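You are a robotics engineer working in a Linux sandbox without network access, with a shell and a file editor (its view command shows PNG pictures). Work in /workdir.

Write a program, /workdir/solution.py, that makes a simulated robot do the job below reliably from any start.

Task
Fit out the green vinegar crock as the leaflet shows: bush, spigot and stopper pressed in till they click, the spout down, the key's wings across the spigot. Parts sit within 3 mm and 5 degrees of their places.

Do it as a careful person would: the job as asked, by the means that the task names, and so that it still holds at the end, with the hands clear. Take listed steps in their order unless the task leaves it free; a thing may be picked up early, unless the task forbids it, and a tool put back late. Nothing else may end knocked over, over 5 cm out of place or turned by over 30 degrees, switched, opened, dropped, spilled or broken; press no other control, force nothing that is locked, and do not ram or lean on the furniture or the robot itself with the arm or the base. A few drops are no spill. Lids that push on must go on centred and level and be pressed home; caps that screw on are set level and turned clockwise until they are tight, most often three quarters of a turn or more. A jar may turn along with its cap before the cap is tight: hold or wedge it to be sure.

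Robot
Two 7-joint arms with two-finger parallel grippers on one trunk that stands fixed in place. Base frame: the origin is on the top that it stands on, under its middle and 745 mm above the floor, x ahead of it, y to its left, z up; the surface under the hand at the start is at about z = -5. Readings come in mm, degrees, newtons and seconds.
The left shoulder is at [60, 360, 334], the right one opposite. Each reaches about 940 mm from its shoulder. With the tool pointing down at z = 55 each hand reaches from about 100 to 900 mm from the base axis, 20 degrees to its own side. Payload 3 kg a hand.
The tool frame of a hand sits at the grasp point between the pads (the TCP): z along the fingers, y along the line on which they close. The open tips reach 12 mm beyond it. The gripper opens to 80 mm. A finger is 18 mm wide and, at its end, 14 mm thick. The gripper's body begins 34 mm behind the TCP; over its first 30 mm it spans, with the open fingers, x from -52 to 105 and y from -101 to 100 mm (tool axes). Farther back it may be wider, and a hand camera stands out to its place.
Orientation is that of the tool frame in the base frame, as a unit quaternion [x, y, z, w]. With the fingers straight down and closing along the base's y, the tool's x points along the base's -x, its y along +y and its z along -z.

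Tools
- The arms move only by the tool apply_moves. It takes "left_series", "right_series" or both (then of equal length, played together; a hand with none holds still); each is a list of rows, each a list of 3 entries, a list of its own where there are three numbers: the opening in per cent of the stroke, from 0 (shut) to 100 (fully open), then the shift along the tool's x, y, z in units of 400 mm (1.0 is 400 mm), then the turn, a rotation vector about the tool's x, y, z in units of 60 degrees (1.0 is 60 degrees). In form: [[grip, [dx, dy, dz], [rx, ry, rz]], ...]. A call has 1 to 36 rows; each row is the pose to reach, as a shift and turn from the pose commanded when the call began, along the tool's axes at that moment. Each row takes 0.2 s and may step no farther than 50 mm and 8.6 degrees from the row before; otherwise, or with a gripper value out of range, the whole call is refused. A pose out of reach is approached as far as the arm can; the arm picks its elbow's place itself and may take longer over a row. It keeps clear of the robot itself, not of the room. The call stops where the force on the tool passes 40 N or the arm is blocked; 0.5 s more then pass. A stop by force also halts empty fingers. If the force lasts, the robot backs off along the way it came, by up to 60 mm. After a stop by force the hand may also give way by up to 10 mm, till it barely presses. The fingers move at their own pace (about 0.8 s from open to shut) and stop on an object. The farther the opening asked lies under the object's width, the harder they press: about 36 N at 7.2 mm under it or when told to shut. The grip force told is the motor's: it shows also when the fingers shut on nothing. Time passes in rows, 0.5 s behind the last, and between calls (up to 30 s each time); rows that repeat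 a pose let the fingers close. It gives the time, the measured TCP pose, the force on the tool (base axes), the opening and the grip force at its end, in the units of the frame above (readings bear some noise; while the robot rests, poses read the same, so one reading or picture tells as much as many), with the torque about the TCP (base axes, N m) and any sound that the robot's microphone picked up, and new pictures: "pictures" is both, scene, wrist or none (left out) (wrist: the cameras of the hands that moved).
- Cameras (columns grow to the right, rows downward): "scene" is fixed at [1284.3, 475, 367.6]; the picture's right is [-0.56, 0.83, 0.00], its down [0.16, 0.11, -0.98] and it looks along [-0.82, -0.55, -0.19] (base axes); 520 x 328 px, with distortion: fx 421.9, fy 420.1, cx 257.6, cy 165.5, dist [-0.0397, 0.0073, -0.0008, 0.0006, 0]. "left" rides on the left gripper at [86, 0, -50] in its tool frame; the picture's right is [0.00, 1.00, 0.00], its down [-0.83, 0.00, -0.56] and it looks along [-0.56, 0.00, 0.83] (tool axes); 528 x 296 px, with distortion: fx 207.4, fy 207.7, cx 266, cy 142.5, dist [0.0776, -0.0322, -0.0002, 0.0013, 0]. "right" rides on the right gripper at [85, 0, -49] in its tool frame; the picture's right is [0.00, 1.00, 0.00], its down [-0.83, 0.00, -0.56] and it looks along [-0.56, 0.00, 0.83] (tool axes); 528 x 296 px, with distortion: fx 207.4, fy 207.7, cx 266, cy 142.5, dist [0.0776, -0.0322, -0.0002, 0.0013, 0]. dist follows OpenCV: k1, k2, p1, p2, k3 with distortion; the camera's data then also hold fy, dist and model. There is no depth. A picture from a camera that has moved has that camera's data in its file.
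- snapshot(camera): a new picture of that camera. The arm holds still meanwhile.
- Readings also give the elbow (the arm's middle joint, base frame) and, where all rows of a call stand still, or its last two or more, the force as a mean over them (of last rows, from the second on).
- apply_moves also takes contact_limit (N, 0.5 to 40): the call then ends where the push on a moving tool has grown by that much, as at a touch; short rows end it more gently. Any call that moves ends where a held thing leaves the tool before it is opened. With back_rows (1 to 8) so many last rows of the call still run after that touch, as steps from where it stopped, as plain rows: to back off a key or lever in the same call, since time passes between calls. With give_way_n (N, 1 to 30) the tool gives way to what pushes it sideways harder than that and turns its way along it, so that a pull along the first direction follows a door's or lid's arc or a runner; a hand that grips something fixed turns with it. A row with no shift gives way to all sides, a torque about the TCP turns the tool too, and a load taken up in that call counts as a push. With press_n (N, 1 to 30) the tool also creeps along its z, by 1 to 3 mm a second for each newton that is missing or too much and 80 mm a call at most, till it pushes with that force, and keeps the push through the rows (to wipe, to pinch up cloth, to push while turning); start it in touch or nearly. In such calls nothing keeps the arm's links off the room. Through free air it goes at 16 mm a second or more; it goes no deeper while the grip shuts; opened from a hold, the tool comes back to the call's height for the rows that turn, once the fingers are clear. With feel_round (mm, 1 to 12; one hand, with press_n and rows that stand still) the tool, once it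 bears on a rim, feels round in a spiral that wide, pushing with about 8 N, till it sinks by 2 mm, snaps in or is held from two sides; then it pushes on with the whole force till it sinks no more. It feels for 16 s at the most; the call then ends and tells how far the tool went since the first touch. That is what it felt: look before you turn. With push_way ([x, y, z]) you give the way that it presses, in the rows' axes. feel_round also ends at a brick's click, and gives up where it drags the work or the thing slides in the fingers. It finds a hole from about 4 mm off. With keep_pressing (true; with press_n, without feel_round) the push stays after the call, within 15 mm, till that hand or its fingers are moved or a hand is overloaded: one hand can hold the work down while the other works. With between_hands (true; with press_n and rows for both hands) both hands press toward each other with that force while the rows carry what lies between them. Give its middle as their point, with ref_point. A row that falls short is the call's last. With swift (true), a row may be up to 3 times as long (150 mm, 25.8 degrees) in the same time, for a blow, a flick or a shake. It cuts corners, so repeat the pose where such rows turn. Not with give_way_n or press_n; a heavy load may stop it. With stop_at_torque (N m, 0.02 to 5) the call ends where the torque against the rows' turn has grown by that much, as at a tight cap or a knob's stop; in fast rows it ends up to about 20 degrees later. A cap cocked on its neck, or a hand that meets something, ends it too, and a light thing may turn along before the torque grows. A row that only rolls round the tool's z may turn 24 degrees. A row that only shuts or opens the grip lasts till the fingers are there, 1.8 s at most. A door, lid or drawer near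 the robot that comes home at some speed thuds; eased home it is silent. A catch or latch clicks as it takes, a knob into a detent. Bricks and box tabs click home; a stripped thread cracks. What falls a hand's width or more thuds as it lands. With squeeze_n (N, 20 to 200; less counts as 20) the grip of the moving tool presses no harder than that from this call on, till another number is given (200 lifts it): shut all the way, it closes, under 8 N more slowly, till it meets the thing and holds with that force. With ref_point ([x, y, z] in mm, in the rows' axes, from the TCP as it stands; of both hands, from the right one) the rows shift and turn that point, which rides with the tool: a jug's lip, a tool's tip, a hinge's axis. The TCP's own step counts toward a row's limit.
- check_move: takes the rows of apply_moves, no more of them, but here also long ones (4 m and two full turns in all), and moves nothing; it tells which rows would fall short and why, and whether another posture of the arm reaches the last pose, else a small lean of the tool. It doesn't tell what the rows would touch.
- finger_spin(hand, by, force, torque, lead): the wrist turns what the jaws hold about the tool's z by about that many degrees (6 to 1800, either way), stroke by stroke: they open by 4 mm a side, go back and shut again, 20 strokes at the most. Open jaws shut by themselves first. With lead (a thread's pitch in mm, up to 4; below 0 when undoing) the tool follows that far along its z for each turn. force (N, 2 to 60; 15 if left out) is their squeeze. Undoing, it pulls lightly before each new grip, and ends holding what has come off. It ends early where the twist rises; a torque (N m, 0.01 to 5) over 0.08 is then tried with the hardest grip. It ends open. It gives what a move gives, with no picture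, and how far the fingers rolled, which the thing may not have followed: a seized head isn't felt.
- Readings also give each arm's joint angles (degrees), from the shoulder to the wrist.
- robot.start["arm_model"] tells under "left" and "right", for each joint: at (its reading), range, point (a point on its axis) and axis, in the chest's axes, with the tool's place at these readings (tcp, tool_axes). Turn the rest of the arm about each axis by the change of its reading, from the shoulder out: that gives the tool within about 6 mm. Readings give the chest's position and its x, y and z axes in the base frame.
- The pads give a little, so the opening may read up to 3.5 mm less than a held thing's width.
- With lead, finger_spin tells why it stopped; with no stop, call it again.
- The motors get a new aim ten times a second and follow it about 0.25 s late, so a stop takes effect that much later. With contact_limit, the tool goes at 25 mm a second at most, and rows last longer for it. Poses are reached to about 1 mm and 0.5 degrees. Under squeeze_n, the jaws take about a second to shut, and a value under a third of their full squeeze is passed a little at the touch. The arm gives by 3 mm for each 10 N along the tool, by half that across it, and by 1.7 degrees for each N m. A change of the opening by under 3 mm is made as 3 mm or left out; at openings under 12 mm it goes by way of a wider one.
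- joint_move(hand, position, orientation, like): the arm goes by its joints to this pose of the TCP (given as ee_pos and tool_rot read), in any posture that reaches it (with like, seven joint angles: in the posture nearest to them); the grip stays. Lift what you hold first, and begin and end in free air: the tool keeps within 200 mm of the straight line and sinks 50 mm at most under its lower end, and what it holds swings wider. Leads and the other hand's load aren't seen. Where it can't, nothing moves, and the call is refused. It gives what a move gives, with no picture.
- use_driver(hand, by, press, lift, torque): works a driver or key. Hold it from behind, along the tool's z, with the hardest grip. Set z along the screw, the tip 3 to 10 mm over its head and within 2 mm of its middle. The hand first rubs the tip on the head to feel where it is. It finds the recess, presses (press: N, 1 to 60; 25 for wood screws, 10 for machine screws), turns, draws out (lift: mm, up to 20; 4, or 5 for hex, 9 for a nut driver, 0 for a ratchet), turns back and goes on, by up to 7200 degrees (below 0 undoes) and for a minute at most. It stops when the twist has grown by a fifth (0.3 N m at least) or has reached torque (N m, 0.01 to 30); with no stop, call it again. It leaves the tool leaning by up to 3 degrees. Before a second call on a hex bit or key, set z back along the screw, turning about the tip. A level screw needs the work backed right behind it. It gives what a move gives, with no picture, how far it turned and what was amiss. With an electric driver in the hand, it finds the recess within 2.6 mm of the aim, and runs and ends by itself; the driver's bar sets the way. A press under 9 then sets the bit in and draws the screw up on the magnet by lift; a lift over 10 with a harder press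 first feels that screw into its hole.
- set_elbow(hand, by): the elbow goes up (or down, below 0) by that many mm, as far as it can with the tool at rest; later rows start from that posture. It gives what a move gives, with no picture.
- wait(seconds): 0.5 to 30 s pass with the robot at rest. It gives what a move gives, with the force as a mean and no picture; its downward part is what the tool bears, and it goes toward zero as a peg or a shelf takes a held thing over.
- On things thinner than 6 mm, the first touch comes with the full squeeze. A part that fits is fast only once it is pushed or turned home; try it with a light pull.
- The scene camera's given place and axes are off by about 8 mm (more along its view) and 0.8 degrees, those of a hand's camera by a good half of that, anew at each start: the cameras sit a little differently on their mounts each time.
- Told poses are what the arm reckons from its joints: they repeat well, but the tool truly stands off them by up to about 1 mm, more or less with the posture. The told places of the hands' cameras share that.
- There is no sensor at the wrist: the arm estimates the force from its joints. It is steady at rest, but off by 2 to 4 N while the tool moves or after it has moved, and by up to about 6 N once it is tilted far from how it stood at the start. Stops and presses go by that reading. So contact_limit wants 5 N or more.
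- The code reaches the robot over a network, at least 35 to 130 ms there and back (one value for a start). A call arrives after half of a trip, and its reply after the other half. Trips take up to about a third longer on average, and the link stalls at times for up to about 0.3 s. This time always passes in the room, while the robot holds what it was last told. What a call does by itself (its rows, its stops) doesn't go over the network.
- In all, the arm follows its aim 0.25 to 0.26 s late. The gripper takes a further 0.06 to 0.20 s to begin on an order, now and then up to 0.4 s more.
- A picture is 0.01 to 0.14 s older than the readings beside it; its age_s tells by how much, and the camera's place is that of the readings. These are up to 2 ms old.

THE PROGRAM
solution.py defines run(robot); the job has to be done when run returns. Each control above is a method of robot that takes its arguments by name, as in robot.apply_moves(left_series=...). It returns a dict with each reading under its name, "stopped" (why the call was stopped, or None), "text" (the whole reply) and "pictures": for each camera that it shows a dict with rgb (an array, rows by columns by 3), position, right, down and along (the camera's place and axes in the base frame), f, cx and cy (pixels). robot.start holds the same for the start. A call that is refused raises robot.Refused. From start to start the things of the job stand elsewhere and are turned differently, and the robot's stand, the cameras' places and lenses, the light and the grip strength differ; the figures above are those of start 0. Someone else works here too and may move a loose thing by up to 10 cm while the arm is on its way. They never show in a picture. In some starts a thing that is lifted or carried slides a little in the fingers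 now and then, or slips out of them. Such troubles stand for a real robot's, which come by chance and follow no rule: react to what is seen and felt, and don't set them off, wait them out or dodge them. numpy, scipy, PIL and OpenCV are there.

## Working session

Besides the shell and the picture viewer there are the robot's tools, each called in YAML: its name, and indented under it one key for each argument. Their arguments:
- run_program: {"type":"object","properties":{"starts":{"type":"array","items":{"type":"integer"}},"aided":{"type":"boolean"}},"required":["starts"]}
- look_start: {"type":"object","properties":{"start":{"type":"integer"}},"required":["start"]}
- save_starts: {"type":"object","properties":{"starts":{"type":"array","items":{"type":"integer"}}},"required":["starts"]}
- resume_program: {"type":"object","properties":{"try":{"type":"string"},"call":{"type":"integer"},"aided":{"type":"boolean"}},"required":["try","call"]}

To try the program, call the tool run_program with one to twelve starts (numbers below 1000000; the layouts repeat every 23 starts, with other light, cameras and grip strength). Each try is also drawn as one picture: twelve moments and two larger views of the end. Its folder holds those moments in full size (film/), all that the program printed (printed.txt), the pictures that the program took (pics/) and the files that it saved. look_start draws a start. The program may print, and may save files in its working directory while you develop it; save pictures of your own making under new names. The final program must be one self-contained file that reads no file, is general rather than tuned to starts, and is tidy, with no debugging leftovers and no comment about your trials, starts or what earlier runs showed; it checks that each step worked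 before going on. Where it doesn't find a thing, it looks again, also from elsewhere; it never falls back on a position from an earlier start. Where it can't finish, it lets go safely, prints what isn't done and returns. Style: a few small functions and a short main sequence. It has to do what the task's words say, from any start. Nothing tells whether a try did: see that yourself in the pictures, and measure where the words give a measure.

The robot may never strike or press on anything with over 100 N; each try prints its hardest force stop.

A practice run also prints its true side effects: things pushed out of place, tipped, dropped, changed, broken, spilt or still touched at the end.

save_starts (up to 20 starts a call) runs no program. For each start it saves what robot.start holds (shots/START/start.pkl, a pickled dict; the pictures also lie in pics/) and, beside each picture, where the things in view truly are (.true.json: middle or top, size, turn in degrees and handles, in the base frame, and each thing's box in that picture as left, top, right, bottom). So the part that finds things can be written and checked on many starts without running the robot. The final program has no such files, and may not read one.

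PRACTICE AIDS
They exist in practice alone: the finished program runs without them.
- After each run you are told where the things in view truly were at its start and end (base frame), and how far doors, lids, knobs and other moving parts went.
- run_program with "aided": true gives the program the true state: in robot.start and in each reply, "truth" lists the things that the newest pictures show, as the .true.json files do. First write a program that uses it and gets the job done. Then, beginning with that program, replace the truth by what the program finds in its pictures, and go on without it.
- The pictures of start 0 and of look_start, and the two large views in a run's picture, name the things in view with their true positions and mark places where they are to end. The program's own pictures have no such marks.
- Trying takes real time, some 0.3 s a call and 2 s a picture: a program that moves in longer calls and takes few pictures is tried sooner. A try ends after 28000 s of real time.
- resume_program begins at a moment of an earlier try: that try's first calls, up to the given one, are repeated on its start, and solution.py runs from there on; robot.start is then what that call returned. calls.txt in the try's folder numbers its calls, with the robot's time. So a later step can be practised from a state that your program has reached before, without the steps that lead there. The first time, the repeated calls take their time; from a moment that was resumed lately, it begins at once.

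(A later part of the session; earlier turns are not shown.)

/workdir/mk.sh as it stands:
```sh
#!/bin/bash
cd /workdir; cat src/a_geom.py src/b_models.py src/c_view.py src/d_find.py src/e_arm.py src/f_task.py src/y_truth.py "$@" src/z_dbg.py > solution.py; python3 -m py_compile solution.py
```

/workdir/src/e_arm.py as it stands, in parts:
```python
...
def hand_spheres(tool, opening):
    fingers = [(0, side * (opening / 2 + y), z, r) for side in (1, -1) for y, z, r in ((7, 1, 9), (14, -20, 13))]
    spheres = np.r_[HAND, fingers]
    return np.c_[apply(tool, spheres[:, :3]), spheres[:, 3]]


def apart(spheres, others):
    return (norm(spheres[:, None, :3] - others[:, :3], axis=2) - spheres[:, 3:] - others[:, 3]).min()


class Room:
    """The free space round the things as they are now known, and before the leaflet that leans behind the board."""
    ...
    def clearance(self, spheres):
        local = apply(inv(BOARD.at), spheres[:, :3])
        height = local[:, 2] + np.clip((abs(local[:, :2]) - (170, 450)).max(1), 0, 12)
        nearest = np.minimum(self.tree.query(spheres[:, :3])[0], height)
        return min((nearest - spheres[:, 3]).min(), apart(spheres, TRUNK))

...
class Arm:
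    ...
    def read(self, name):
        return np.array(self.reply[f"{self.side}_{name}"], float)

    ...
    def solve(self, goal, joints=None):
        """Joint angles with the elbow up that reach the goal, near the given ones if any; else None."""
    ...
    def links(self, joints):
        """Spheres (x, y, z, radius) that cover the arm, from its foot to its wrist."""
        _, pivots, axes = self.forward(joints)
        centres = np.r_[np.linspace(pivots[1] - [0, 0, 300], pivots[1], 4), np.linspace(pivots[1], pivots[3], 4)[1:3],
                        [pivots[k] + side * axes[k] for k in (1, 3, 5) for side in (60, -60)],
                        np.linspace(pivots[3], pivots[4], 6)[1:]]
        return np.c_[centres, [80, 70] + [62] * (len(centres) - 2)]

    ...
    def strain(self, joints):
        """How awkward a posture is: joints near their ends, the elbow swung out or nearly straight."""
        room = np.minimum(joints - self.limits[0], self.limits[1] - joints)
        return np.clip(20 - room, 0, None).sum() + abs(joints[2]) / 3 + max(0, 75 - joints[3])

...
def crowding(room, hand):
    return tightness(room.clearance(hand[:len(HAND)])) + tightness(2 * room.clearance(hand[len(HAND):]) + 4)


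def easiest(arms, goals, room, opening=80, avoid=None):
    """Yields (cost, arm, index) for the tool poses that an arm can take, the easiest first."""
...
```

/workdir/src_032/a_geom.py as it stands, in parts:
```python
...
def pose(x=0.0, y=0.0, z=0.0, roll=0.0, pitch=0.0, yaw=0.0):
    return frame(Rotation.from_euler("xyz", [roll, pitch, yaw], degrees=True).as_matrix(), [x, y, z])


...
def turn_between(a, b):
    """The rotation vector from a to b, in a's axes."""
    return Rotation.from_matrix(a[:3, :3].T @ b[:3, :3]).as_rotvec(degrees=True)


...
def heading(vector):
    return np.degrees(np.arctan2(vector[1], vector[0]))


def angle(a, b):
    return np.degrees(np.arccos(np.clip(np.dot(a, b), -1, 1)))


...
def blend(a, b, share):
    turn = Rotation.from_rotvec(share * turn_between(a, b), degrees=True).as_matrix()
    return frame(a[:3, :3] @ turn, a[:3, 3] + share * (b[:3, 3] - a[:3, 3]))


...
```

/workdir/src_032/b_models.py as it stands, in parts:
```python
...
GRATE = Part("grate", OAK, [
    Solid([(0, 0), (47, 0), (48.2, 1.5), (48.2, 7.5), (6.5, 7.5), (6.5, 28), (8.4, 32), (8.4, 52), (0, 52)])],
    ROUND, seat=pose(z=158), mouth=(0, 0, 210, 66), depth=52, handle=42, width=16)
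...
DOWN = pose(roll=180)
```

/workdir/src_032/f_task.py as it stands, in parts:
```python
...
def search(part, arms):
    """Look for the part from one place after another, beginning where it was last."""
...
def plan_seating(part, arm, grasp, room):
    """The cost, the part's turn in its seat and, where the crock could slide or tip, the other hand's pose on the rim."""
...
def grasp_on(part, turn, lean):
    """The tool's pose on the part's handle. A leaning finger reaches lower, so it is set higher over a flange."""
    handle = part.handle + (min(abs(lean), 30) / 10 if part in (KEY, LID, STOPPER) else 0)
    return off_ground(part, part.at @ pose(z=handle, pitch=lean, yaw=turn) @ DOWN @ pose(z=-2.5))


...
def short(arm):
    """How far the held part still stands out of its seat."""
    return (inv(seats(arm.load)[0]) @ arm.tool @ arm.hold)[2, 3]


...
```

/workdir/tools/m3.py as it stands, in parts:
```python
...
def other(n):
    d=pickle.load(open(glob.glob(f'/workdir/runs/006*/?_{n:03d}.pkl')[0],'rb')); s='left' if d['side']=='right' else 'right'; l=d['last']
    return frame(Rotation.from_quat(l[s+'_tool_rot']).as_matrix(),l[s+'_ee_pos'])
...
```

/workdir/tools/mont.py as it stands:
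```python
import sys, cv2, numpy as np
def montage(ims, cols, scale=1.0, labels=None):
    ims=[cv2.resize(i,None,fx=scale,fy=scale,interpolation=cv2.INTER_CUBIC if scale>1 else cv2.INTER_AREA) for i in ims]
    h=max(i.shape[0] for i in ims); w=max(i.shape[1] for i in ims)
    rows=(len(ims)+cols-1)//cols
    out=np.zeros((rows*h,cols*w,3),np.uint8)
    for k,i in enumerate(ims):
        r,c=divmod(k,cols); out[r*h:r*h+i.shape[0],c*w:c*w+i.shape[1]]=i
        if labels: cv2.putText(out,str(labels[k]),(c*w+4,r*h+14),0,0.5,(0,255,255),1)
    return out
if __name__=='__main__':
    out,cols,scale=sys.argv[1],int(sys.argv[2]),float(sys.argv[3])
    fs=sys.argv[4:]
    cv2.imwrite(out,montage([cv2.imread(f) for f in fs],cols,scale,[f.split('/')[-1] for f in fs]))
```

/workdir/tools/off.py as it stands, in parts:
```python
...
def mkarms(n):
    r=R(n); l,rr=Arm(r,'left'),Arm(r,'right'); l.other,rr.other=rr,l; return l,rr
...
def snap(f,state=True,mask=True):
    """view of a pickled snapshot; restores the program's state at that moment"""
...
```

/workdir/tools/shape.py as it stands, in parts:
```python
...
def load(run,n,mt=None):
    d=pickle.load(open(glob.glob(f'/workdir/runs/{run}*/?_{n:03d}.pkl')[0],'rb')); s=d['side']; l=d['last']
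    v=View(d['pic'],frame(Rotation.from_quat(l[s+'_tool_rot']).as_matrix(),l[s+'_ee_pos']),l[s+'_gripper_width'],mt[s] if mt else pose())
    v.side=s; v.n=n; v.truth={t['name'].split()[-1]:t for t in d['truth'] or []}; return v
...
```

```bash
cd /workdir && sed -E "s/(left|right) hand would fall short: //; s/the arm would meet //g; s/ and 0.0 degrees//g; s/no clear posture reaches the last pose from here/NOP/; s/ degrees about the base axes//; s/it does with the tool turned by//" runs/033_start42/probe.txt | cut -c1-210
```

```text
L 60 -260 "row 1, 2 (row 1: the robot's body; short by 44.0 mm; NOP)"
L 60 -225 "row 2 (row 2: the robot's body; short by 68.0 mm; NOP;  [-8.0, -13.0, 3.0])"
L 60 -190 'every row is in reach'
L 60 -150 'every row is in reach'
L 60 -100 "row 2 (row 2: the robot's body; short by 52.0 mm; NOP;  [15.0, 25.0, -5.0])"
L 106 -260 "row 1, 2 (row 1: the robot's body; short by 34.0 mm; NOP)"
L 106 -225 "row 2 (row 2: the robot's body; short by 66.0 mm; NOP;  [-4.0, 14.0, -4.0])"
L 106 -190 'every row is in reach'
L 106 -150 'every row is in reach'
L 106 -100 'every row is in reach'
L 130 -260 'row 1, 2 (row 1: the other arm; short by 40.0 mm; NOP)'
L 130 -225 'every row is in reach'
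L 130 -190 'every row is in reach'
L 130 -150 'every row is in reach'
L 130 -100 'every row is in reach'
L 160 -260 "row 1, 2 (row 1: the robot's body; short by 55.0 mm; NOP)"
L 160 -225 'every row is in reach'
L 160 -190 'every row is in reach'
L 160 -150 'every row is in reach'
L 160 -100 'every row is in reach'
L yaw 0 lean 0 'row 1, 2 (row 1: the other arm; short by 5.0 mm and 10.0 degrees; NOP;  [-13.0, 8.0, 0.0])'
L yaw 0 lean 20 'row 1, 2 (row 1: the other arm; short by 5.0 mm and 19.0 degrees; NOP;  [-14.0, -4.0, 5.0])'
L yaw 0 lean 40 "row 2 (row 2: the robot's body; short by 35.0 mm; NOP;  [-11.0, -4.0, 9.0])"
L yaw 45 lean 0 'row 1, 2 (row 1: the other arm; short by 5.0 mm and 10.0 degrees; NOP;  [-13.0, 8.0, 0.0])'
L yaw 45 lean 20 'every row is in reach'
L yaw 45 lean 40 'every row is in reach'
L yaw 90 lean 0 'row 1, 2 (row 1: the other arm; short by 5.0 mm and 10.0 degrees; NOP;  [-13.0, 8.0, 0.0])'
L yaw 90 lean 20 'every row is in reach'
L yaw 90 lean 40 'every row is in reach'
L yaw 135 lean 0 'row 1, 2 (row 1: the other arm; short by 5.0 mm and 10.0 degrees; NOP;  [-13.0, 8.0, 0.0])'
L yaw 135 lean 20 "row 2 (row 2: the robot's body; short by 51.0 mm; NOP;  [-3.0, 14.0, -4.0])"
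L yaw 135 lean 40 'every row is in reach'
L yaw 180 lean 0 'row 1, 2 (row 1: the other arm; short by 5.0 mm and 10.0 degrees; NOP;  [-13.0, 8.0, 0.0])'
L yaw 180 lean 20 "row 2 (row 2: the robot's body; short by 66.0 mm; NOP;  [-27.0, -8.0, -10.0])"
L yaw 180 lean 40 "row 1, 2 (row 1: the robot's body; short by 2.0 mm and 12.0 degrees; NOP;  [-22.0, -8.0, -19.0])"
L yaw 225 lean 0 'row 1, 2 (row 1: the other arm; short by 5.0 mm and 10.0 degrees; NOP;  [-13.0, 8.0, 0.0])'
L yaw 225 lean 20 'row 1, 2 (row 1: the other arm; short by 6.0 mm and 25.0 degrees; NOP)'
L yaw 225 lean 40 'row 1, 2 (row 1: the other arm; short by 6.0 mm and 43.0 degrees; NOP)'
L yaw 270 lean 0 'row 1, 2 (row 1: the other arm; short by 5.0 mm and 10.0 degrees; NOP;  [-13.0, 8.0, 0.0])'
L yaw 270 lean 20 'row 1, 2 (row 1: the other arm; short by 6.0 mm and 30.0 degrees; NOP)'
L yaw 270 lean 40 'row 1, 2 (row 1: the other arm; short by 6.0 mm and 50.0 degrees; NOP)'
L yaw 315 lean 0 'row 1, 2 (row 1: the other arm; short by 5.0 mm and 10.0 degrees; NOP;  [-13.0, 8.0, 0.0])'
L yaw 315 lean 20 'row 1, 2 (row 1: the other arm; short by 6.0 mm and 29.0 degrees; NOP;  [-28.0, -8.0, 5.0])'
L yaw 315 lean 40 'row 1, 2 (row 1: the other arm; short by 6.0 mm and 48.0 degrees; NOP)'
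R yaw 0 lean 0 h 0 'row 1, 2, 3 (row 1: the other arm; short by 154.0 mm and 64.0 degrees; NOP)'
R yaw 0 lean 0 h 180 'row 1, 2, 3 (row 1: the other arm; short by 153.0 mm; NOP)'
R yaw 0 lean 20 h 0 'row 1, 2, 3 (row 1: the other arm; short by 89.0 mm and 36.0 degrees; NOP)'
R yaw 0 lean 20 h 180 'row 1, 2, 3 (row 1: the other arm; short by 97.0 mm and 4.0 degrees; NOP)'
R yaw 0 lean 40 h 0 "row 1, 2, 3 (row 1: the robot's body; short by 75.0 mm and 31.0 degrees; NOP)"
R yaw 0 lean 40 h 180 'row 2, 3 (row 2: the other arm; short by 160.0 mm; NOP)'
R yaw 0 lean 60 h 0 'row 1, 2, 3 (row 1: the other arm; short by 76.0 mm and 32.0 degrees; NOP)'
R yaw 0 lean 60 h 180 'row 2, 3 (row 2: the other arm; short by 50.0 mm; NOP)'
R yaw 30 lean 0 h 0 'row 1, 2, 3 (row 1: the other arm; short by 148.0 mm and 51.0 degrees; NOP)'
R yaw 30 lean 0 h 180 'row 1, 2, 3 (row 1: the other arm; short by 152.0 mm and 10.0 degrees; NOP)'
R yaw 30 lean 20 h 0 'row 1, 2, 3 (row 1: the other arm; short by 149.0 mm and 51.0 degrees; NOP)'
R yaw 30 lean 20 h 180 "row 1, 2, 3 (row 1: the robot's body; short by 118.0 mm and 10.0 degrees; NOP)"
R yaw 30 lean 40 h 0 'row 1, 2, 3 (row 1: the other arm; short by 105.0 mm and 37.0 degrees; NOP)'
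R yaw 30 lean 40 h 180 'row 1, 2, 3 (row 1: the other arm; short by 45.0 mm and 5.0 degrees; NOP)'
R yaw 30 lean 60 h 0 'row 1, 2, 3 (row 1: the other arm; short by 103.0 mm and 36.0 degrees; NOP;  [-10.0, 6.0, 9.0])'
R yaw 30 lean 60 h 180 'row 2, 3 (row 2: the other arm; short by 79.0 mm; NOP)'
R yaw 60 lean 0 h 0 'row 1, 2, 3 (row 1: the other arm; short by 151.0 mm and 41.0 degrees; NOP)'
R yaw 60 lean 0 h 180 'row 1, 2, 3 (row 1: the other arm; short by 155.0 mm and 21.0 degrees; NOP)'
R yaw 60 lean 20 h 0 'row 1, 2, 3 (row 1: the other arm; short by 182.0 mm and 50.0 degrees; NOP)'
R yaw 60 lean 20 h 180 'row 1, 2, 3 (row 1: the other arm; short by 144.0 mm and 21.0 degrees; NOP)'
R yaw 60 lean 40 h 0 'row 1, 2, 3 (row 1: the other arm; short by 214.0 mm and 61.0 degrees; NOP)'
R yaw 60 lean 40 h 180 'row 1, 2, 3 (row 1: the other arm; short by 130.0 mm and 21.0 degrees; NOP)'
R yaw 60 lean 60 h 0 'row 1, 2, 3 (row 1: the other arm; short by 242.0 mm and 71.0 degrees; NOP)'
R yaw 60 lean 60 h 180 'row 1, 2, 3 (row 1: the other arm; short by 90.0 mm and 17.0 degrees; NOP;  [-13.0, 7.0, 0.0])'
R yaw 90 lean 0 h 0 'row 1, 2, 3 (row 1: the other arm; short by 154.0 mm and 31.0 degrees; NOP)'
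R yaw 90 lean 0 h 180 'row 1, 2, 3 (row 1: the other arm; short by 149.0 mm and 31.0 degrees; NOP)'
R yaw 90 lean 20 h 0 'row 1, 2, 3 (row 1: the other arm; short by 189.0 mm and 39.0 degrees; NOP)'
R yaw 90 lean 20 h 180 'row 1, 2, 3 (row 1: the other arm; short by 166.0 mm and 35.0 degrees; NOP)'
R yaw 90 lean 40 h 0 'row 1, 2, 3 (row 1: the other arm; short by 229.0 mm and 50.0 degrees; NOP)'
R yaw 90 lean 40 h 180 'row 1, 2, 3 (row 1: the other arm; short by 180.0 mm and 40.0 degrees; NOP)'
R yaw 90 lean 60 h 0 'row 1, 2, 3 (row 1: the other arm; short by 253.0 mm and 60.0 degrees; NOP)'
R yaw 90 lean 60 h 180 'row 1, 2, 3 (row 1: the other arm; short by 176.0 mm and 42.0 degrees; NOP)'
R yaw 120 lean 0 h 0 'row 1, 2, 3 (row 1: the other arm; short by 146.0 mm and 20.0 degrees; NOP)'
R yaw 120 lean 0 h 180 'row 1, 2, 3 (row 1: the other arm; short by 177.0 mm and 49.0 degrees; NOP)'
R yaw 120 lean 20 h 0 'row 1, 2, 3 (row 1: the other arm; short by 205.0 mm and 30.0 degrees; NOP)'
R yaw 120 lean 20 h 180 'row 1, 2, 3 (row 1: the other arm; short by 183.0 mm and 51.0 degrees; NOP)'
R yaw 120 lean 40 h 0 'row 1, 2, 3 (row 1: the other arm; short by 229.0 mm and 37.0 degrees; NOP)'
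R yaw 120 lean 40 h 180 'row 1, 2, 3 (row 1: the other arm; short by 211.0 mm and 60.0 degrees; NOP)'
R yaw 120 lean 60 h 0 'row 1, 2, 3 (row 1: the other arm; short by 259.0 mm and 49.0 degrees; NOP)'
R yaw 120 lean 60 h 180 'row 1, 2, 3 (row 1: the other arm; short by 223.0 mm and 66.0 degrees; NOP)'
```

```bash
cd /workdir && cat tools/shape.py | head -30; cat > /tmp/l2.py <<'E'
exec(open('/workdir/tools/off.py').read())
shape.note=lambda *a:None; shape.check=lambda *a,**k:None
v=snap('032_start42:308')
arms=l,r=mkarms(19)
print(l.limits)
part=GRATE; room=Room(part)
choices = list(itertools.product(part.turns, range(-min(part.lean, 100), 66, 5)))
grasps = [grasp_on(part, *choice) for choice in choices]
goals=[part.at @ g for g in grasps]
for cost,arm,i in itertools.islice(easiest(arms,goals,room,part.width+24),25):
    j=arm.solve(goals[i]); fore=arm.links(j)[8:]; H=hand_spheres(goals[i],40)
    others=np.r_[arm.links(j)[:3],arm.other.parked]
    print(round(cost),arm.side,choices[i],'lean to',round(heading(-goals[i][:3,2])),j.round(),'strain',round(arm.strain(j)),'crowd',round(crowding(room,H)),'fore',round(room.clearance(fore)),'apartH',round(apart(H,others)),'apartF',round(apart(fore,others)),'seat',round(min(999,plan_seating(part,arm,grasps[i],room)[0])))
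E
OMP_NUM_THREADS=1 python3 /tmp/l2.py
```

```text
import sys,pickle,glob; sys.path.insert(0,'/workdir/tools')
from mont import montage
note=print
from scipy.optimize import least_squares
for f in ('a_geom','b_models','c_view','d_find','e_arm','f_task','y_truth'): exec(open(f'/workdir/src/{f}.py').read())
def mount(x): return frame(Rotation.from_rotvec(x[3:],degrees=True).as_matrix(),x[:3])
def oldview(n,x,run='005_start2'):
    d=pickle.load(open(f'/workdir/runs/{run}/{n}.pkl','rb')); return View(d['pic'],frame(d['pose'][1],d['pose'][0]),80,mount(np.array(x)))
def draw(v,items,size=330,pad=8):
    P=[]
    for model,at in items:
        p,a=outline(model,at,v.eye,[i for i in items if i[0] is not model]); P.append(v.project(apply(at,p)))
    lo=P[0].min(0).clip(0,[528,296]); hi=P[0].max(0).clip(0,[528,296]); c=(lo+hi)/2; h=(hi-lo).max()/2+pad; s=size/2/h
    M=np.array([[s,0,size/2-s*c[0]],[0,s,size/2-s*c[1]]])
    im=cv2.warpAffine(np.ascontiguousarray(v.lens['rgb'][:,:,::-1]),M,(size,size),flags=cv2.INTER_CUBIC); im=(255*(im/255.)**0.7).astype(np.uint8)
    for q in np.concatenate(P): cv2.circle(im,tuple(int(t) for t in np.round((q.clip(-999,999)@M[:,:2].T+M[:,2])*8)),6,(255,0,255),-1,cv2.LINE_AA,3)
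    return im
def shapefit(build,par,views,free,reaches=(5,3,2,1.5,1.5),prior=3):
    """build(par)->(model, pose or list of poses per view)"""
    par=dict(par)
    for reach in reaches:
        def ed(par):
            m,at=build(par); E=np.concatenate([s.edges for s in m]); return m,(at if isinstance(at,list) else [at]*len(views)),E
        m,ats,E=ed(par); D=[]
        for k in free:
            for e in (1e-3,-1e-3,1e-5):
                m2,a2,E2=ed({**par,k:par[k]+e})
                if len(E2)==len(E): break
            D.append((a2,E2,e))
        from scipy.spatial import cKDTree
[[-158.  -93. -158.   12. -158.  -27. -203.]
 [ 158.   93.  158.  168.  158.  173.  113.]]
106 right (240, -55) lean to 75 [ 66.  15.   6. 162.  -4.  58.   2.] strain 16 crowd 21 fore 34 apartH 55 apartF 132 seat 999
107 right (240, -60) lean to 75 [ 66.  18.   6. 159.  -4.  63.   2.] strain 13 crowd 21 fore 28 apartH 56 apartF 144 seat 999
108 right (240, -50) lean to 75 [ 66.  11.   6. 166.  -4.  53.   1.] strain 20 crowd 21 fore 44 apartH 51 apartF 119 seat 999
112 right (240, -65) lean to 75 [ 66.  22.   6. 155.  -4.  68.   2.] strain 10 crowd 25 fore 23 apartH 56 apartF 157 seat 999
120 right (240, -70) lean to 75 [ 66.  26.   6. 152.  -5.  72.   3.] strain 6 crowd 32 fore 19 apartH 56 apartF 168 seat 999
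131 left (90, 15) lean to 105 [ 86.  32.  -1. 127. -15.   6.  24.] strain 0 crowd 15 fore 2 apartH 35 apartF 121 seat 57
134 right (240, -75) lean to 75 [ 66.  30.   6. 149.  -5.  77.   3.] strain 3 crowd 46 fore 18 apartH 56 apartF 179 seat 999
143 left (30, 20) lean to 45 [ 84.  32.   3. 122.  48.  18. -94.] strain 1 crowd 32 fore 2 apartH 44 apartF 47 seat 62
144 left (30, 15) lean to 45 [ 84.  32.   2. 122.  34.  18. -81.] strain 1 crowd 29 fore 4 apartH 31 apartF 61 seat 57
155 left (30, 25) lean to 45 [  83.   32.    3.  122.   62.   19. -107.] strain 1 crowd 38 fore 4 apartH 44 apartF 33 seat 66
164 left (60, 45) lean to 75 [  85.   33.    1.  120.  140.   20. -156.] strain 2 crowd 33 fore 1 apartH 55 apartF 48 seat 999
168 left (30, 30) lean to 45 [  83.   32.    3.  121.   74.   22. -119.] strain 1 crowd 46 fore 8 apartH 45 apartF 24 seat 74
183 left (30, 35) lean to 45 [  82.   32.    2.  121.   83.   26. -128.] strain 1 crowd 65 fore 14 apartH 45 apartF 23 seat 85
187 left (210, -35) lean to 45 [ 82.  32.   2. 121.  83.  26.  52.] strain 1 crowd 65 fore 14 apartH 21 apartF 23 seat 999
```

```bash
cd /workdir && cat > /tmp/probe.py <<'E'

def run(robot):
    import pickle
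    arms = left, right = Arm(robot, "left"), Arm(robot, "right")
    left.other, right.other = right, left
    def cm(arm,*goals):
        start=arm.tool
        rows=[[50.0, ((inv(start) @ g)[:3, 3] / 400).round(6).tolist(),(turn_between(start, g) / 60).round(6).tolist()] for g in goals]
        return robot.r.check_move(**{arm.side+'_series':rows})
    rng=np.random.default_rng(0); out=[]
    for k in range(350):
        to=rng.uniform(20,130); R=pose(pitch=rng.uniform(15,45),yaw=to)@pose(yaw=rng.uniform(0,360))@DOWN
        a=np.radians(rng.uniform(25,90)); z=rng.uniform(30,70)
        s=pose(60+240*np.cos(a),-360+240*np.sin(a),z)@R; g=pose(60,-360,z)@R
        try: out.append((s,g,cm(left,pose(170,-170,150)@R,s,g)['text']))
        except robot.Refused as e: pass
    pickle.dump(out,open('probe.pkl','wb'))
E
./mk.sh /tmp/probe.py
```

```text
(no output)
```

resume_program:
  try: "032_start42"
  call: 311

```text
start 42: the program ran to its end; ended at 600 s after 350 calls; force stops 0; side effects: none; picture: runs/034_start42/film.png
truly, at the start (base frame, mm): spigot key middle [671.0, 126.0, 28.0], turned -138.0 degrees; round wooden grate middle [106.0, -225.0, 32.0], turned -48.0 degrees; stoneware lid middle [681.0, 248.0, 26.0], turned 40.0 degrees; filling cup middle [199.0, -264.0, 38.0], turned 178.0 degrees; cork bush middle [338.0, -185.0, 28.0], turned 41.0 degrees; boxwood spigot middle [653.0, 79.0, 35.0], turned 41.0 degrees; knobbed stopper middle [482.0, 149.0, 24.0], turned -101.0 degrees; leaflet middle [384.0, 425.0, 126.0], turned 34.0 degrees; stoneware crock middle [411.0, 35.0, 111.0], turned 41.0 degrees; crock parts board middle [451.0, -10.0, 16.0], turned 41.0 degrees
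truly, at the end (base frame, mm): spigot key middle [502.0, -59.0, 100.0], turned -136.0 degrees; round wooden grate middle [107.0, -225.0, 32.0], turned -48.0 degrees; stoneware lid middle [682.0, 248.0, 26.0], turned 40.0 degrees; filling cup middle [199.0, -263.0, 38.0], turned 178.0 degrees; cork bush middle [470.0, -26.0, 86.0], turned 44.0 degrees; boxwood spigot middle [496.0, -54.0, 82.0], turned 44.0 degrees; knobbed stopper middle [482.0, 149.0, 24.0], turned -101.0 degrees; wrapped nougat bar middle [204.0, -274.0, -200.0], turned 42.0 degrees; gift goods board middle [138.0, -199.0, -220.0], turned 41.0 degrees; stoneware crock middle [410.0, 37.0, 111.0], turned 44.0 degrees; crock parts board middle [452.0, -10.0, 16.0], turned 41.0 degrees
```

```bash
cd /workdir && cat > /tmp/l3.py <<'E'
exec(open('/workdir/tools/off.py').read())
arms=l,r=mkarms(19)
D=pickle.load(open('runs/034_start42/probe.pkl','rb')); import collections
print(collections.Counter(re.sub(r'; short.*','',t) for _,_,t in D))
B=[]
for s,g,t in D:
    m=re.search(r"short: row 3 \(row 3: the arm would meet (.*?); short by ([\d.]+) mm",t)
    if m:
        b=blend(g,s,float(m[2])/240); H=hand_spheres(b,40); F=r.parked[len(H):][:4]
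        d=norm(H[:,None,:3]-F[:,:3],axis=2)-H[:,3:]-F[:,3]; i,j=np.unravel_index(d.argmin(),d.shape)
        B.append((round(d.min()),m[1][4:9],b[:3,3].round(),i,H[i].round(),j,round(heading(-b[:3,2])),round(angle(-b[:3,2],[0,0,1]))))
for b in sorted(B,key=lambda b:b[0])[::2]: print(*b)
E
OMP_NUM_THREADS=1 python3 /tmp/l3.py
```

```text
Counter({"left hand would fall short: row 3 (row 3: the arm would meet the robot's body": 295, "left hand would fall short: row 2, 3 (row 2: the arm would meet the robot's body": 25, "left hand would fall short: row 1, 2, 3 (row 1: the arm would meet the robot's body": 22, 'left hand would fall short: row 3 (row 3: the arm would meet the other arm': 4, 'left hand would fall short: row 1, 2, 3 (row 1: the arm would meet the other arm': 2, "left hand would fall short: row 1, 3 (row 1: the arm would meet the robot's body": 1, 'left hand would fall short: row 2, 3 (row 2: joint 6 at its end (1 is at the shoulder)': 1})
4 other [ 158. -286.   65.] 31 [ 118. -307.  171.   13.] 1 43 34
14 robot [ 140. -275.   64.] 29 [ 137. -301.  144.   13.] 1 28 44
21 robot [ 106. -230.   63.] 0 [  59. -258.  150.   12.] 1 27 31
22 robot [ 170. -268.   58.] 14 [ 158. -326.  143.   12.] 1 77 29
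23 robot [ 205. -289.   60.] 12 [ 165. -356.  128.   12.] 1 88 16
23 robot [ 169. -268.   56.] 14 [ 160. -329.  139.   12.] 1 69 27
23 robot [ 124. -237.   62.] 0 [  80. -259.  152.   12.] 1 23 35
23 robot [ 191. -279.   42.] 0 [  92. -250.   39.   12.] 0 120 40
24 robot [  66. -184.   57.] 0 [  36. -258.  122.   12.] 1 121 19
24 robot [ 178. -280.   38.] 14 [ 159. -324.  129.   12.] 1 67 35
25 robot [ 136. -227.   67.] 12 [ 133. -284.  153.   12.] 1 120 33
25 robot [ 112. -208.   53.] 0 [  45. -256.  114.   12.] 1 119 32
25 robot [ 132. -215.   59.] 26 [  53. -256.  111.   12.] 1 116 24
25 robot [ 123. -193.   58.] 0 [  83. -256.  129.   12.] 1 21 20
25 robot [  92. -209.   36.] 26 [  34. -260.  104.   12.] 1 104 25
26 robot [ 130. -232.   42.] 12 [ 139. -286.  128.   12.] 1 84 32
26 robot [ 140. -211.   66.] 26 [  92. -257.  145.   12.] 1 36 23
26 robot [  87. -206.   35.] 26 [  77. -253.  127.   12.] 1 47 38
26 robot [ 136. -241.   64.] 12 [ 131. -281.  159.   12.] 1 109 42
26 robot [ 173. -269.   64.] 14 [ 153. -311.  156.   12.] 1 77 37
26 robot [ 178. -280.   69.] 14 [ 155. -317.  162.   12.] 1 75 39
27 robot [  81. -242.   33.] 40 [  55. -245.   39.    9.] 0 76 43
27 robot [ 133. -192.   62.] 14 [ 121. -270.  128.   12.] 1 118 16
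27 robot [  89. -189.   56.] 14 [ 117. -269.  115.   12.] 1 37 22
27 robot [  86. -247.   35.] 40 [  60. -244.   28.    9.] 0 99 42
27 robot [ 173. -230.   64.] 30 [  82. -252.  130.   13.] 1 102 17
27 robot [ 184. -246.   32.] 14 [ 150. -304.  110.   12.] 1 106 29
27 robot [ 208. -290.   51.] 14 [ 165. -331.  135.   12.] 1 29 29
27 robot [ 202. -275.   50.] 12 [ 149. -296.  135.   12.] 1 84 42
28 robot [  64. -204.   61.] 30 [  41. -254.  161.   13.] 1 62 28
28 robot [ 131. -221.   59.] 0 [  65. -250.  133.   12.] 1 93 35
28 robot [ 151. -232.   32.] 14 [ 139. -285.  119.   12.] 1 73 31
28 robot [ 156. -225.   68.] 12 [ 142. -289.  148.   12.] 1 57 25
28 robot [ 108. -216.   36.] 12 [ 137. -287.  105.   12.] 1 78 18
29 robot [  73. -189.   44.] 12 [  95. -256.  120.   12.] 1 54 30
29 robot [  80. -202.   41.] 14 [  85. -251.  131.   12.] 1 73 36
29 robot [ 109. -202.   54.] 14 [ 113. -262.  137.   12.] 1 53 33
29 robot [ 117. -196.   45.] 26 [  94. -255.  126.   12.] 1 34 29
30 robot [ 122. -239.   42.] 0 [  44. -251.  108.   12.] 1 65 21
30 robot [ 188. -278.   59.] 0 [  92. -253.   85.   12.] 0 101 36
30 robot [ 122. -201.   43.] 0 [  92. -253.  126.   12.] 1 90 30
30 robot [ 246. -267.   37.] 12 [ 154. -294.   75.   12.] 0 124 21
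30 robot [ 172. -231.   53.] 12 [ 119. -264.  135.   12.] 1 98 40
30 robot [ 175. -222.   42.] 14 [ 127. -271.  118.   12.] 1 104 32
30 robot [ 144. -247.   54.] 30 [ 117. -266.  163.   13.] 1 21 40
30 robot [ 182. -226.   67.] 12 [ 148. -291.  140.   12.] 1 22 22
30 robot [ 205. -231.   62.] 14 [ 140. -282.  123.   12.] 1 121 32
31 robot [  67. -233.   48.] 38 [  92. -245.   48.    9.] 0 67 34
31 robot [ 206. -248.   53.] 26 [ 147. -289.  127.   12.] 1 55 21
31 robot [ 180. -224.   43.] 26 [ 123. -268.  117.   12.] 1 56 20
31 robot [ 128. -211.   54.] 30 [  76. -248.  149.   13.] 1 94 32
31 robot [ 201. -262.   35.] 14 [ 140. -282.  115.   12.] 1 89 42
31 robot [ 195. -267.   60.] 14 [ 148. -291.  148.   12.] 1 62 36
31 robot [ 174. -241.   64.] 26 [ 142. -284.  152.   12.] 1 20 35
31 robot [ 127. -212.   33.] 30 [ 113. -259.  137.   13.] 1 59 32
31 robot [ 215. -262.   61.] 0 [ 119. -270.   98.   12.] 1 113 23
31 robot [ 127. -180.   69.] 26 [ 106. -257.  135.   12.] 1 24 19
31 robot [ 158. -254.   63.] 0 [  64. -250.  106.   12.] 1 97 21
31 robot [ 167. -235.   51.] 31 [ 104. -255.  144.   13.] 1 101 43
31 robot [ 193. -268.   65.] 12 [ 151. -295.  155.   12.] 1 49 35
31 robot [ 165. -297.   37.] 38 [ 174. -323.   37.    9.] 0 22 36
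31 robot [ 211. -278.   43.] 31 [ 158. -302.  141.   13.] 1 72 32
31 robot [ 147. -234.   69.] 26 [  66. -247.  131.   12.] 1 94 36
31 robot [ 155. -225.   40.] 0 [ 120. -265.  128.   12.] 1 56 33
32 robot [ 192. -249.   32.] 12 [ 148. -290.  116.   12.] 1 37 29
32 robot [ 165. -218.   54.] 26 [ 133. -272.  135.   12.] 1 39 27
32 robot [ 135. -262.   46.] 40 [ 111. -252.   54.    9.] 0 40 37
32 robot [ 116. -215.   53.] 0 [ 117. -262.  144.   12.] 1 49 41
32 robot [ 230. -279.   37.] 12 [ 164. -324.  103.   12.] 1 84 18
32 robot [ 187. -237.   47.] 14 [ 137. -277.  128.   12.] 1 60 26
32 robot [ 137. -203.   31.] 31 [  95. -250.  126.   13.] 1 82 26
32 robot [ 101. -185.   48.] 30 [ 101. -253.  140.   13.] 1 48 24
32 robot [ 138. -196.   33.] 30 [  92. -250.  123.   13.] 1 22 20
32 robot [ 150. -207.   47.] 26 [ 112. -259.  128.   12.] 1 84 28
32 robot [ 175. -253.   59.] 30 [ 107. -256.  151.   13.] 1 86 42
33 robot [ 103. -245.   56.] 38 [ 125. -260.   58.    9.] 0 62 45
33 robot [  70. -237.   60.] 40 [  44. -241.   55.    9.] 0 109 35
33 robot [ 186. -263.   65.] 14 [ 146. -287.  157.   12.] 1 34 37
33 robot [ 159. -196.   47.] 30 [  98. -250.  127.   13.] 1 100 17
33 robot [ 202. -251.   33.] 31 [ 165. -315.  121.   13.] 1 44 17
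33 robot [  82. -182.   50.] 26 [ 103. -254.  121.   12.] 1 30 37
33 robot [ 167. -292.   36.] 40 [ 147. -274.   37.    9.] 0 43 33
33 robot [  95. -189.   56.] 14 [  69. -245.  139.   12.] 1 83 28
33 robot [  94. -192.   47.] 0 [  96. -250.  132.   12.] 1 76 30
33 robot [ 214. -276.   39.] 30 [ 125. -266.  111.   13.] 1 92 39
33 robot [ 182. -221.   38.] 12 [ 132. -274.  110.   12.] 1 111 31
33 robot [ 123. -196.   31.] 14 [ 126. -273.   99.   12.] 1 46 20
33 robot [ 175. -259.   66.] 30 [  98. -252.  151.   13.] 1 76 35
33 robot [ 101. -241.   38.] 38 [ 124. -256.   38.    9.] 0 63 33
34 robot [ 129. -184.   59.] 14 [  78. -246.  123.   12.] 1 115 22
34 robot [ 193. -257.   61.] 31 [ 150. -292.  162.   13.] 1 42 28
34 robot [ 162. -209.   36.] 26 [ 130. -269.  114.   12.] 1 56 22
34 robot [ 168. -231.   37.] 0 [ 147. -284.  123.   12.] 1 34 33
34 robot [ 157. -244.   63.] 12 [ 153. -293.  153.   12.] 1 47 39
34 robot [ 235. -273.   53.] 26 [ 159. -301.  116.   12.] 1 91 25
34 robot [ 100. -222.   58.] 14 [ 140. -276.  135.   12.] 1 72 32
34 robot [ 142. -238.   35.] 0 [ 100. -251.  129.   12.] 1 47 41
34 robot [ 138. -218.   32.] 14 [ 121. -263.  124.   12.] 1 35 39
34 robot [  93. -241.   68.] 32 [  92. -249.  129.   12.] 1 70 34
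34 robot [ 204. -234.   56.] 31 [ 145. -280.  142.   13.] 1 32 16
34 robot [ 135. -182.   43.] 30 [  92. -248.  126.   13.] 1 108 19
35 robot [  64. -216.   34.] 32 [  89. -246.   81.   12.] 0 22 32
35 robot [ 136. -260.   64.] 32 [ 129. -266.  124.   12.] 1 62 32
35 robot [ 169. -280.   64.] 12 [ 175. -340.  148.   12.] 1 74 29
35 robot [ 199. -226.   51.] 31 [ 145. -278.  137.   13.] 1 76 18
35 robot [ 101. -242.   66.] 38 [ 123. -258.   67.    9.] 0 58 36
35 robot [ 194. -221.   40.] 31 [ 131. -266.  124.   13.] 1 93 21
36 robot [ 191. -275.   42.] 14 [ 143. -276.  133.   12.] 1 47 42
36 robot [ 112. -242.   44.] 40 [  88. -238.   33.    9.] 0 112 38
36 robot [ 203. -222.   46.] 1 [ 124. -261.  138.   12.] 1 118 17
36 robot [ 240. -270.   56.] 30 [ 139. -274.  110.   13.] 1 112 38
36 robot [ 213. -245.   33.] 31 [ 160. -297.  119.   13.] 1 27 16
36 robot [ 239. -268.   60.] 26 [ 145. -286.   99.   12.] 1 116 41
36 robot [ 168. -301.   31.] 40 [ 155. -278.   31.    9.] 0 25 35
36 robot [ 199. -265.   39.] 14 [ 132. -268.  118.   12.] 1 74 40
36 robot [ 163. -247.   66.] 14 [ 152. -290.  158.   12.] 1 51 39
37 robot [ 211. -235.   52.] 26 [ 147. -280.  120.   12.] 1 117 39
37 robot [ 176. -256.   36.] 2 [ 101. -238.   46.   12.] 0 130 38
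37 robot [ 176. -230.   39.] 0 [ 149. -282.  124.   12.] 1 61 29
37 robot [  73. -222.   42.] 10 [ 118. -260.   93.   12.] 0 55 20
37 robot [ 150. -245.   61.] 0 [  49. -241.   81.   12.] 0 119 33
37 robot [ 131. -175.   39.] 0 [ 101. -253.   99.   12.] 1 126 15
38 robot [ 154. -240.   63.] 32 [ 125. -262.  112.   12.] 1 120 16
38 robot [ 174. -279.   64.] 12 [ 179. -362.  125.   12.] 1 24 21
38 robot [ 108. -231.   45.] 38 [ 124. -252.   50.    9.] 0 58 35
38 robot [ 192. -214.   34.] 12 [ 116. -257.   89.   12.] 0 113 24
39 robot [ 145. -232.   63.] 12 [ 125. -261.  159.   12.] 1 40 44
39 robot [ 181. -288.   58.] 32 [ 157. -290.  114.   12.] 1 82 30
39 robot [ 139. -236.   37.] 32 [  97. -243.   81.   12.] 0 123 28
39 robot [ 148. -260.   64.] 32 [ 122. -257.  119.   12.] 1 77 31
39 robot [ 153. -193.   55.] 0 [ 116. -252.  131.   12.] 1 120 33
39 robot [  76. -223.   61.] 10 [ 113. -252.  123.   12.] 1 99 21
40 robot [ 102. -230.   34.] 32 [ 102. -249.   91.   12.] 0 39 27
40 robot [  75. -217.   46.] 32 [  86. -245.   99.   12.] 1 43 19
40 robot [ 100. -228.   38.] 32 [  73. -241.   91.   12.] 0 111 27
40 robot [ 223. -258.   32.] 12 [ 148. -284.   98.   12.] 1 55 16
41 robot [ 175. -264.   44.] 32 [ 136. -268.   91.   12.] 0 108 25
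41 robot [ 145. -247.   42.] 40 [ 151. -270.   56.    9.] 0 61 43
41 robot [ 158. -256.   57.] 32 [ 153. -282.  112.   12.] 1 24 21
41 robot [ 103. -227.   44.] 32 [ 100. -249.  100.   12.] 1 85 20
41 robot [ 151. -234.   69.] 12 [ 123. -259.  165.   12.] 1 45 42
42 robot [ 183. -291.   63.] 32 [ 162. -292.  121.   12.] 1 86 35
42 robot [ 112. -227.   51.] 32 [ 107. -248.  108.   12.] 1 97 21
42 robot [ 159. -258.   55.] 32 [ 124. -258.  105.   12.] 1 96 28
43 robot [ 156. -250.   34.] 2 [  92. -236.   76.   12.] 0 94 21
43 robot [ 172. -283.   46.] 32 [ 141. -272.   97.   12.] 1 81 33
43 robot [ 174. -281.   35.] 32 [ 169. -305.   91.   12.] 0 26 22
44 robot [ 194. -297.   43.] 40 [ 170. -288.   53.    9.] 0 42 43
58 robot [ 130. -171.   60.] 14 [ 101. -227.  142.   12.] 1 114 34
91 robot [  82. -138.   63.] 12 [  47. -187.  146.   12.] 1 112 38
```

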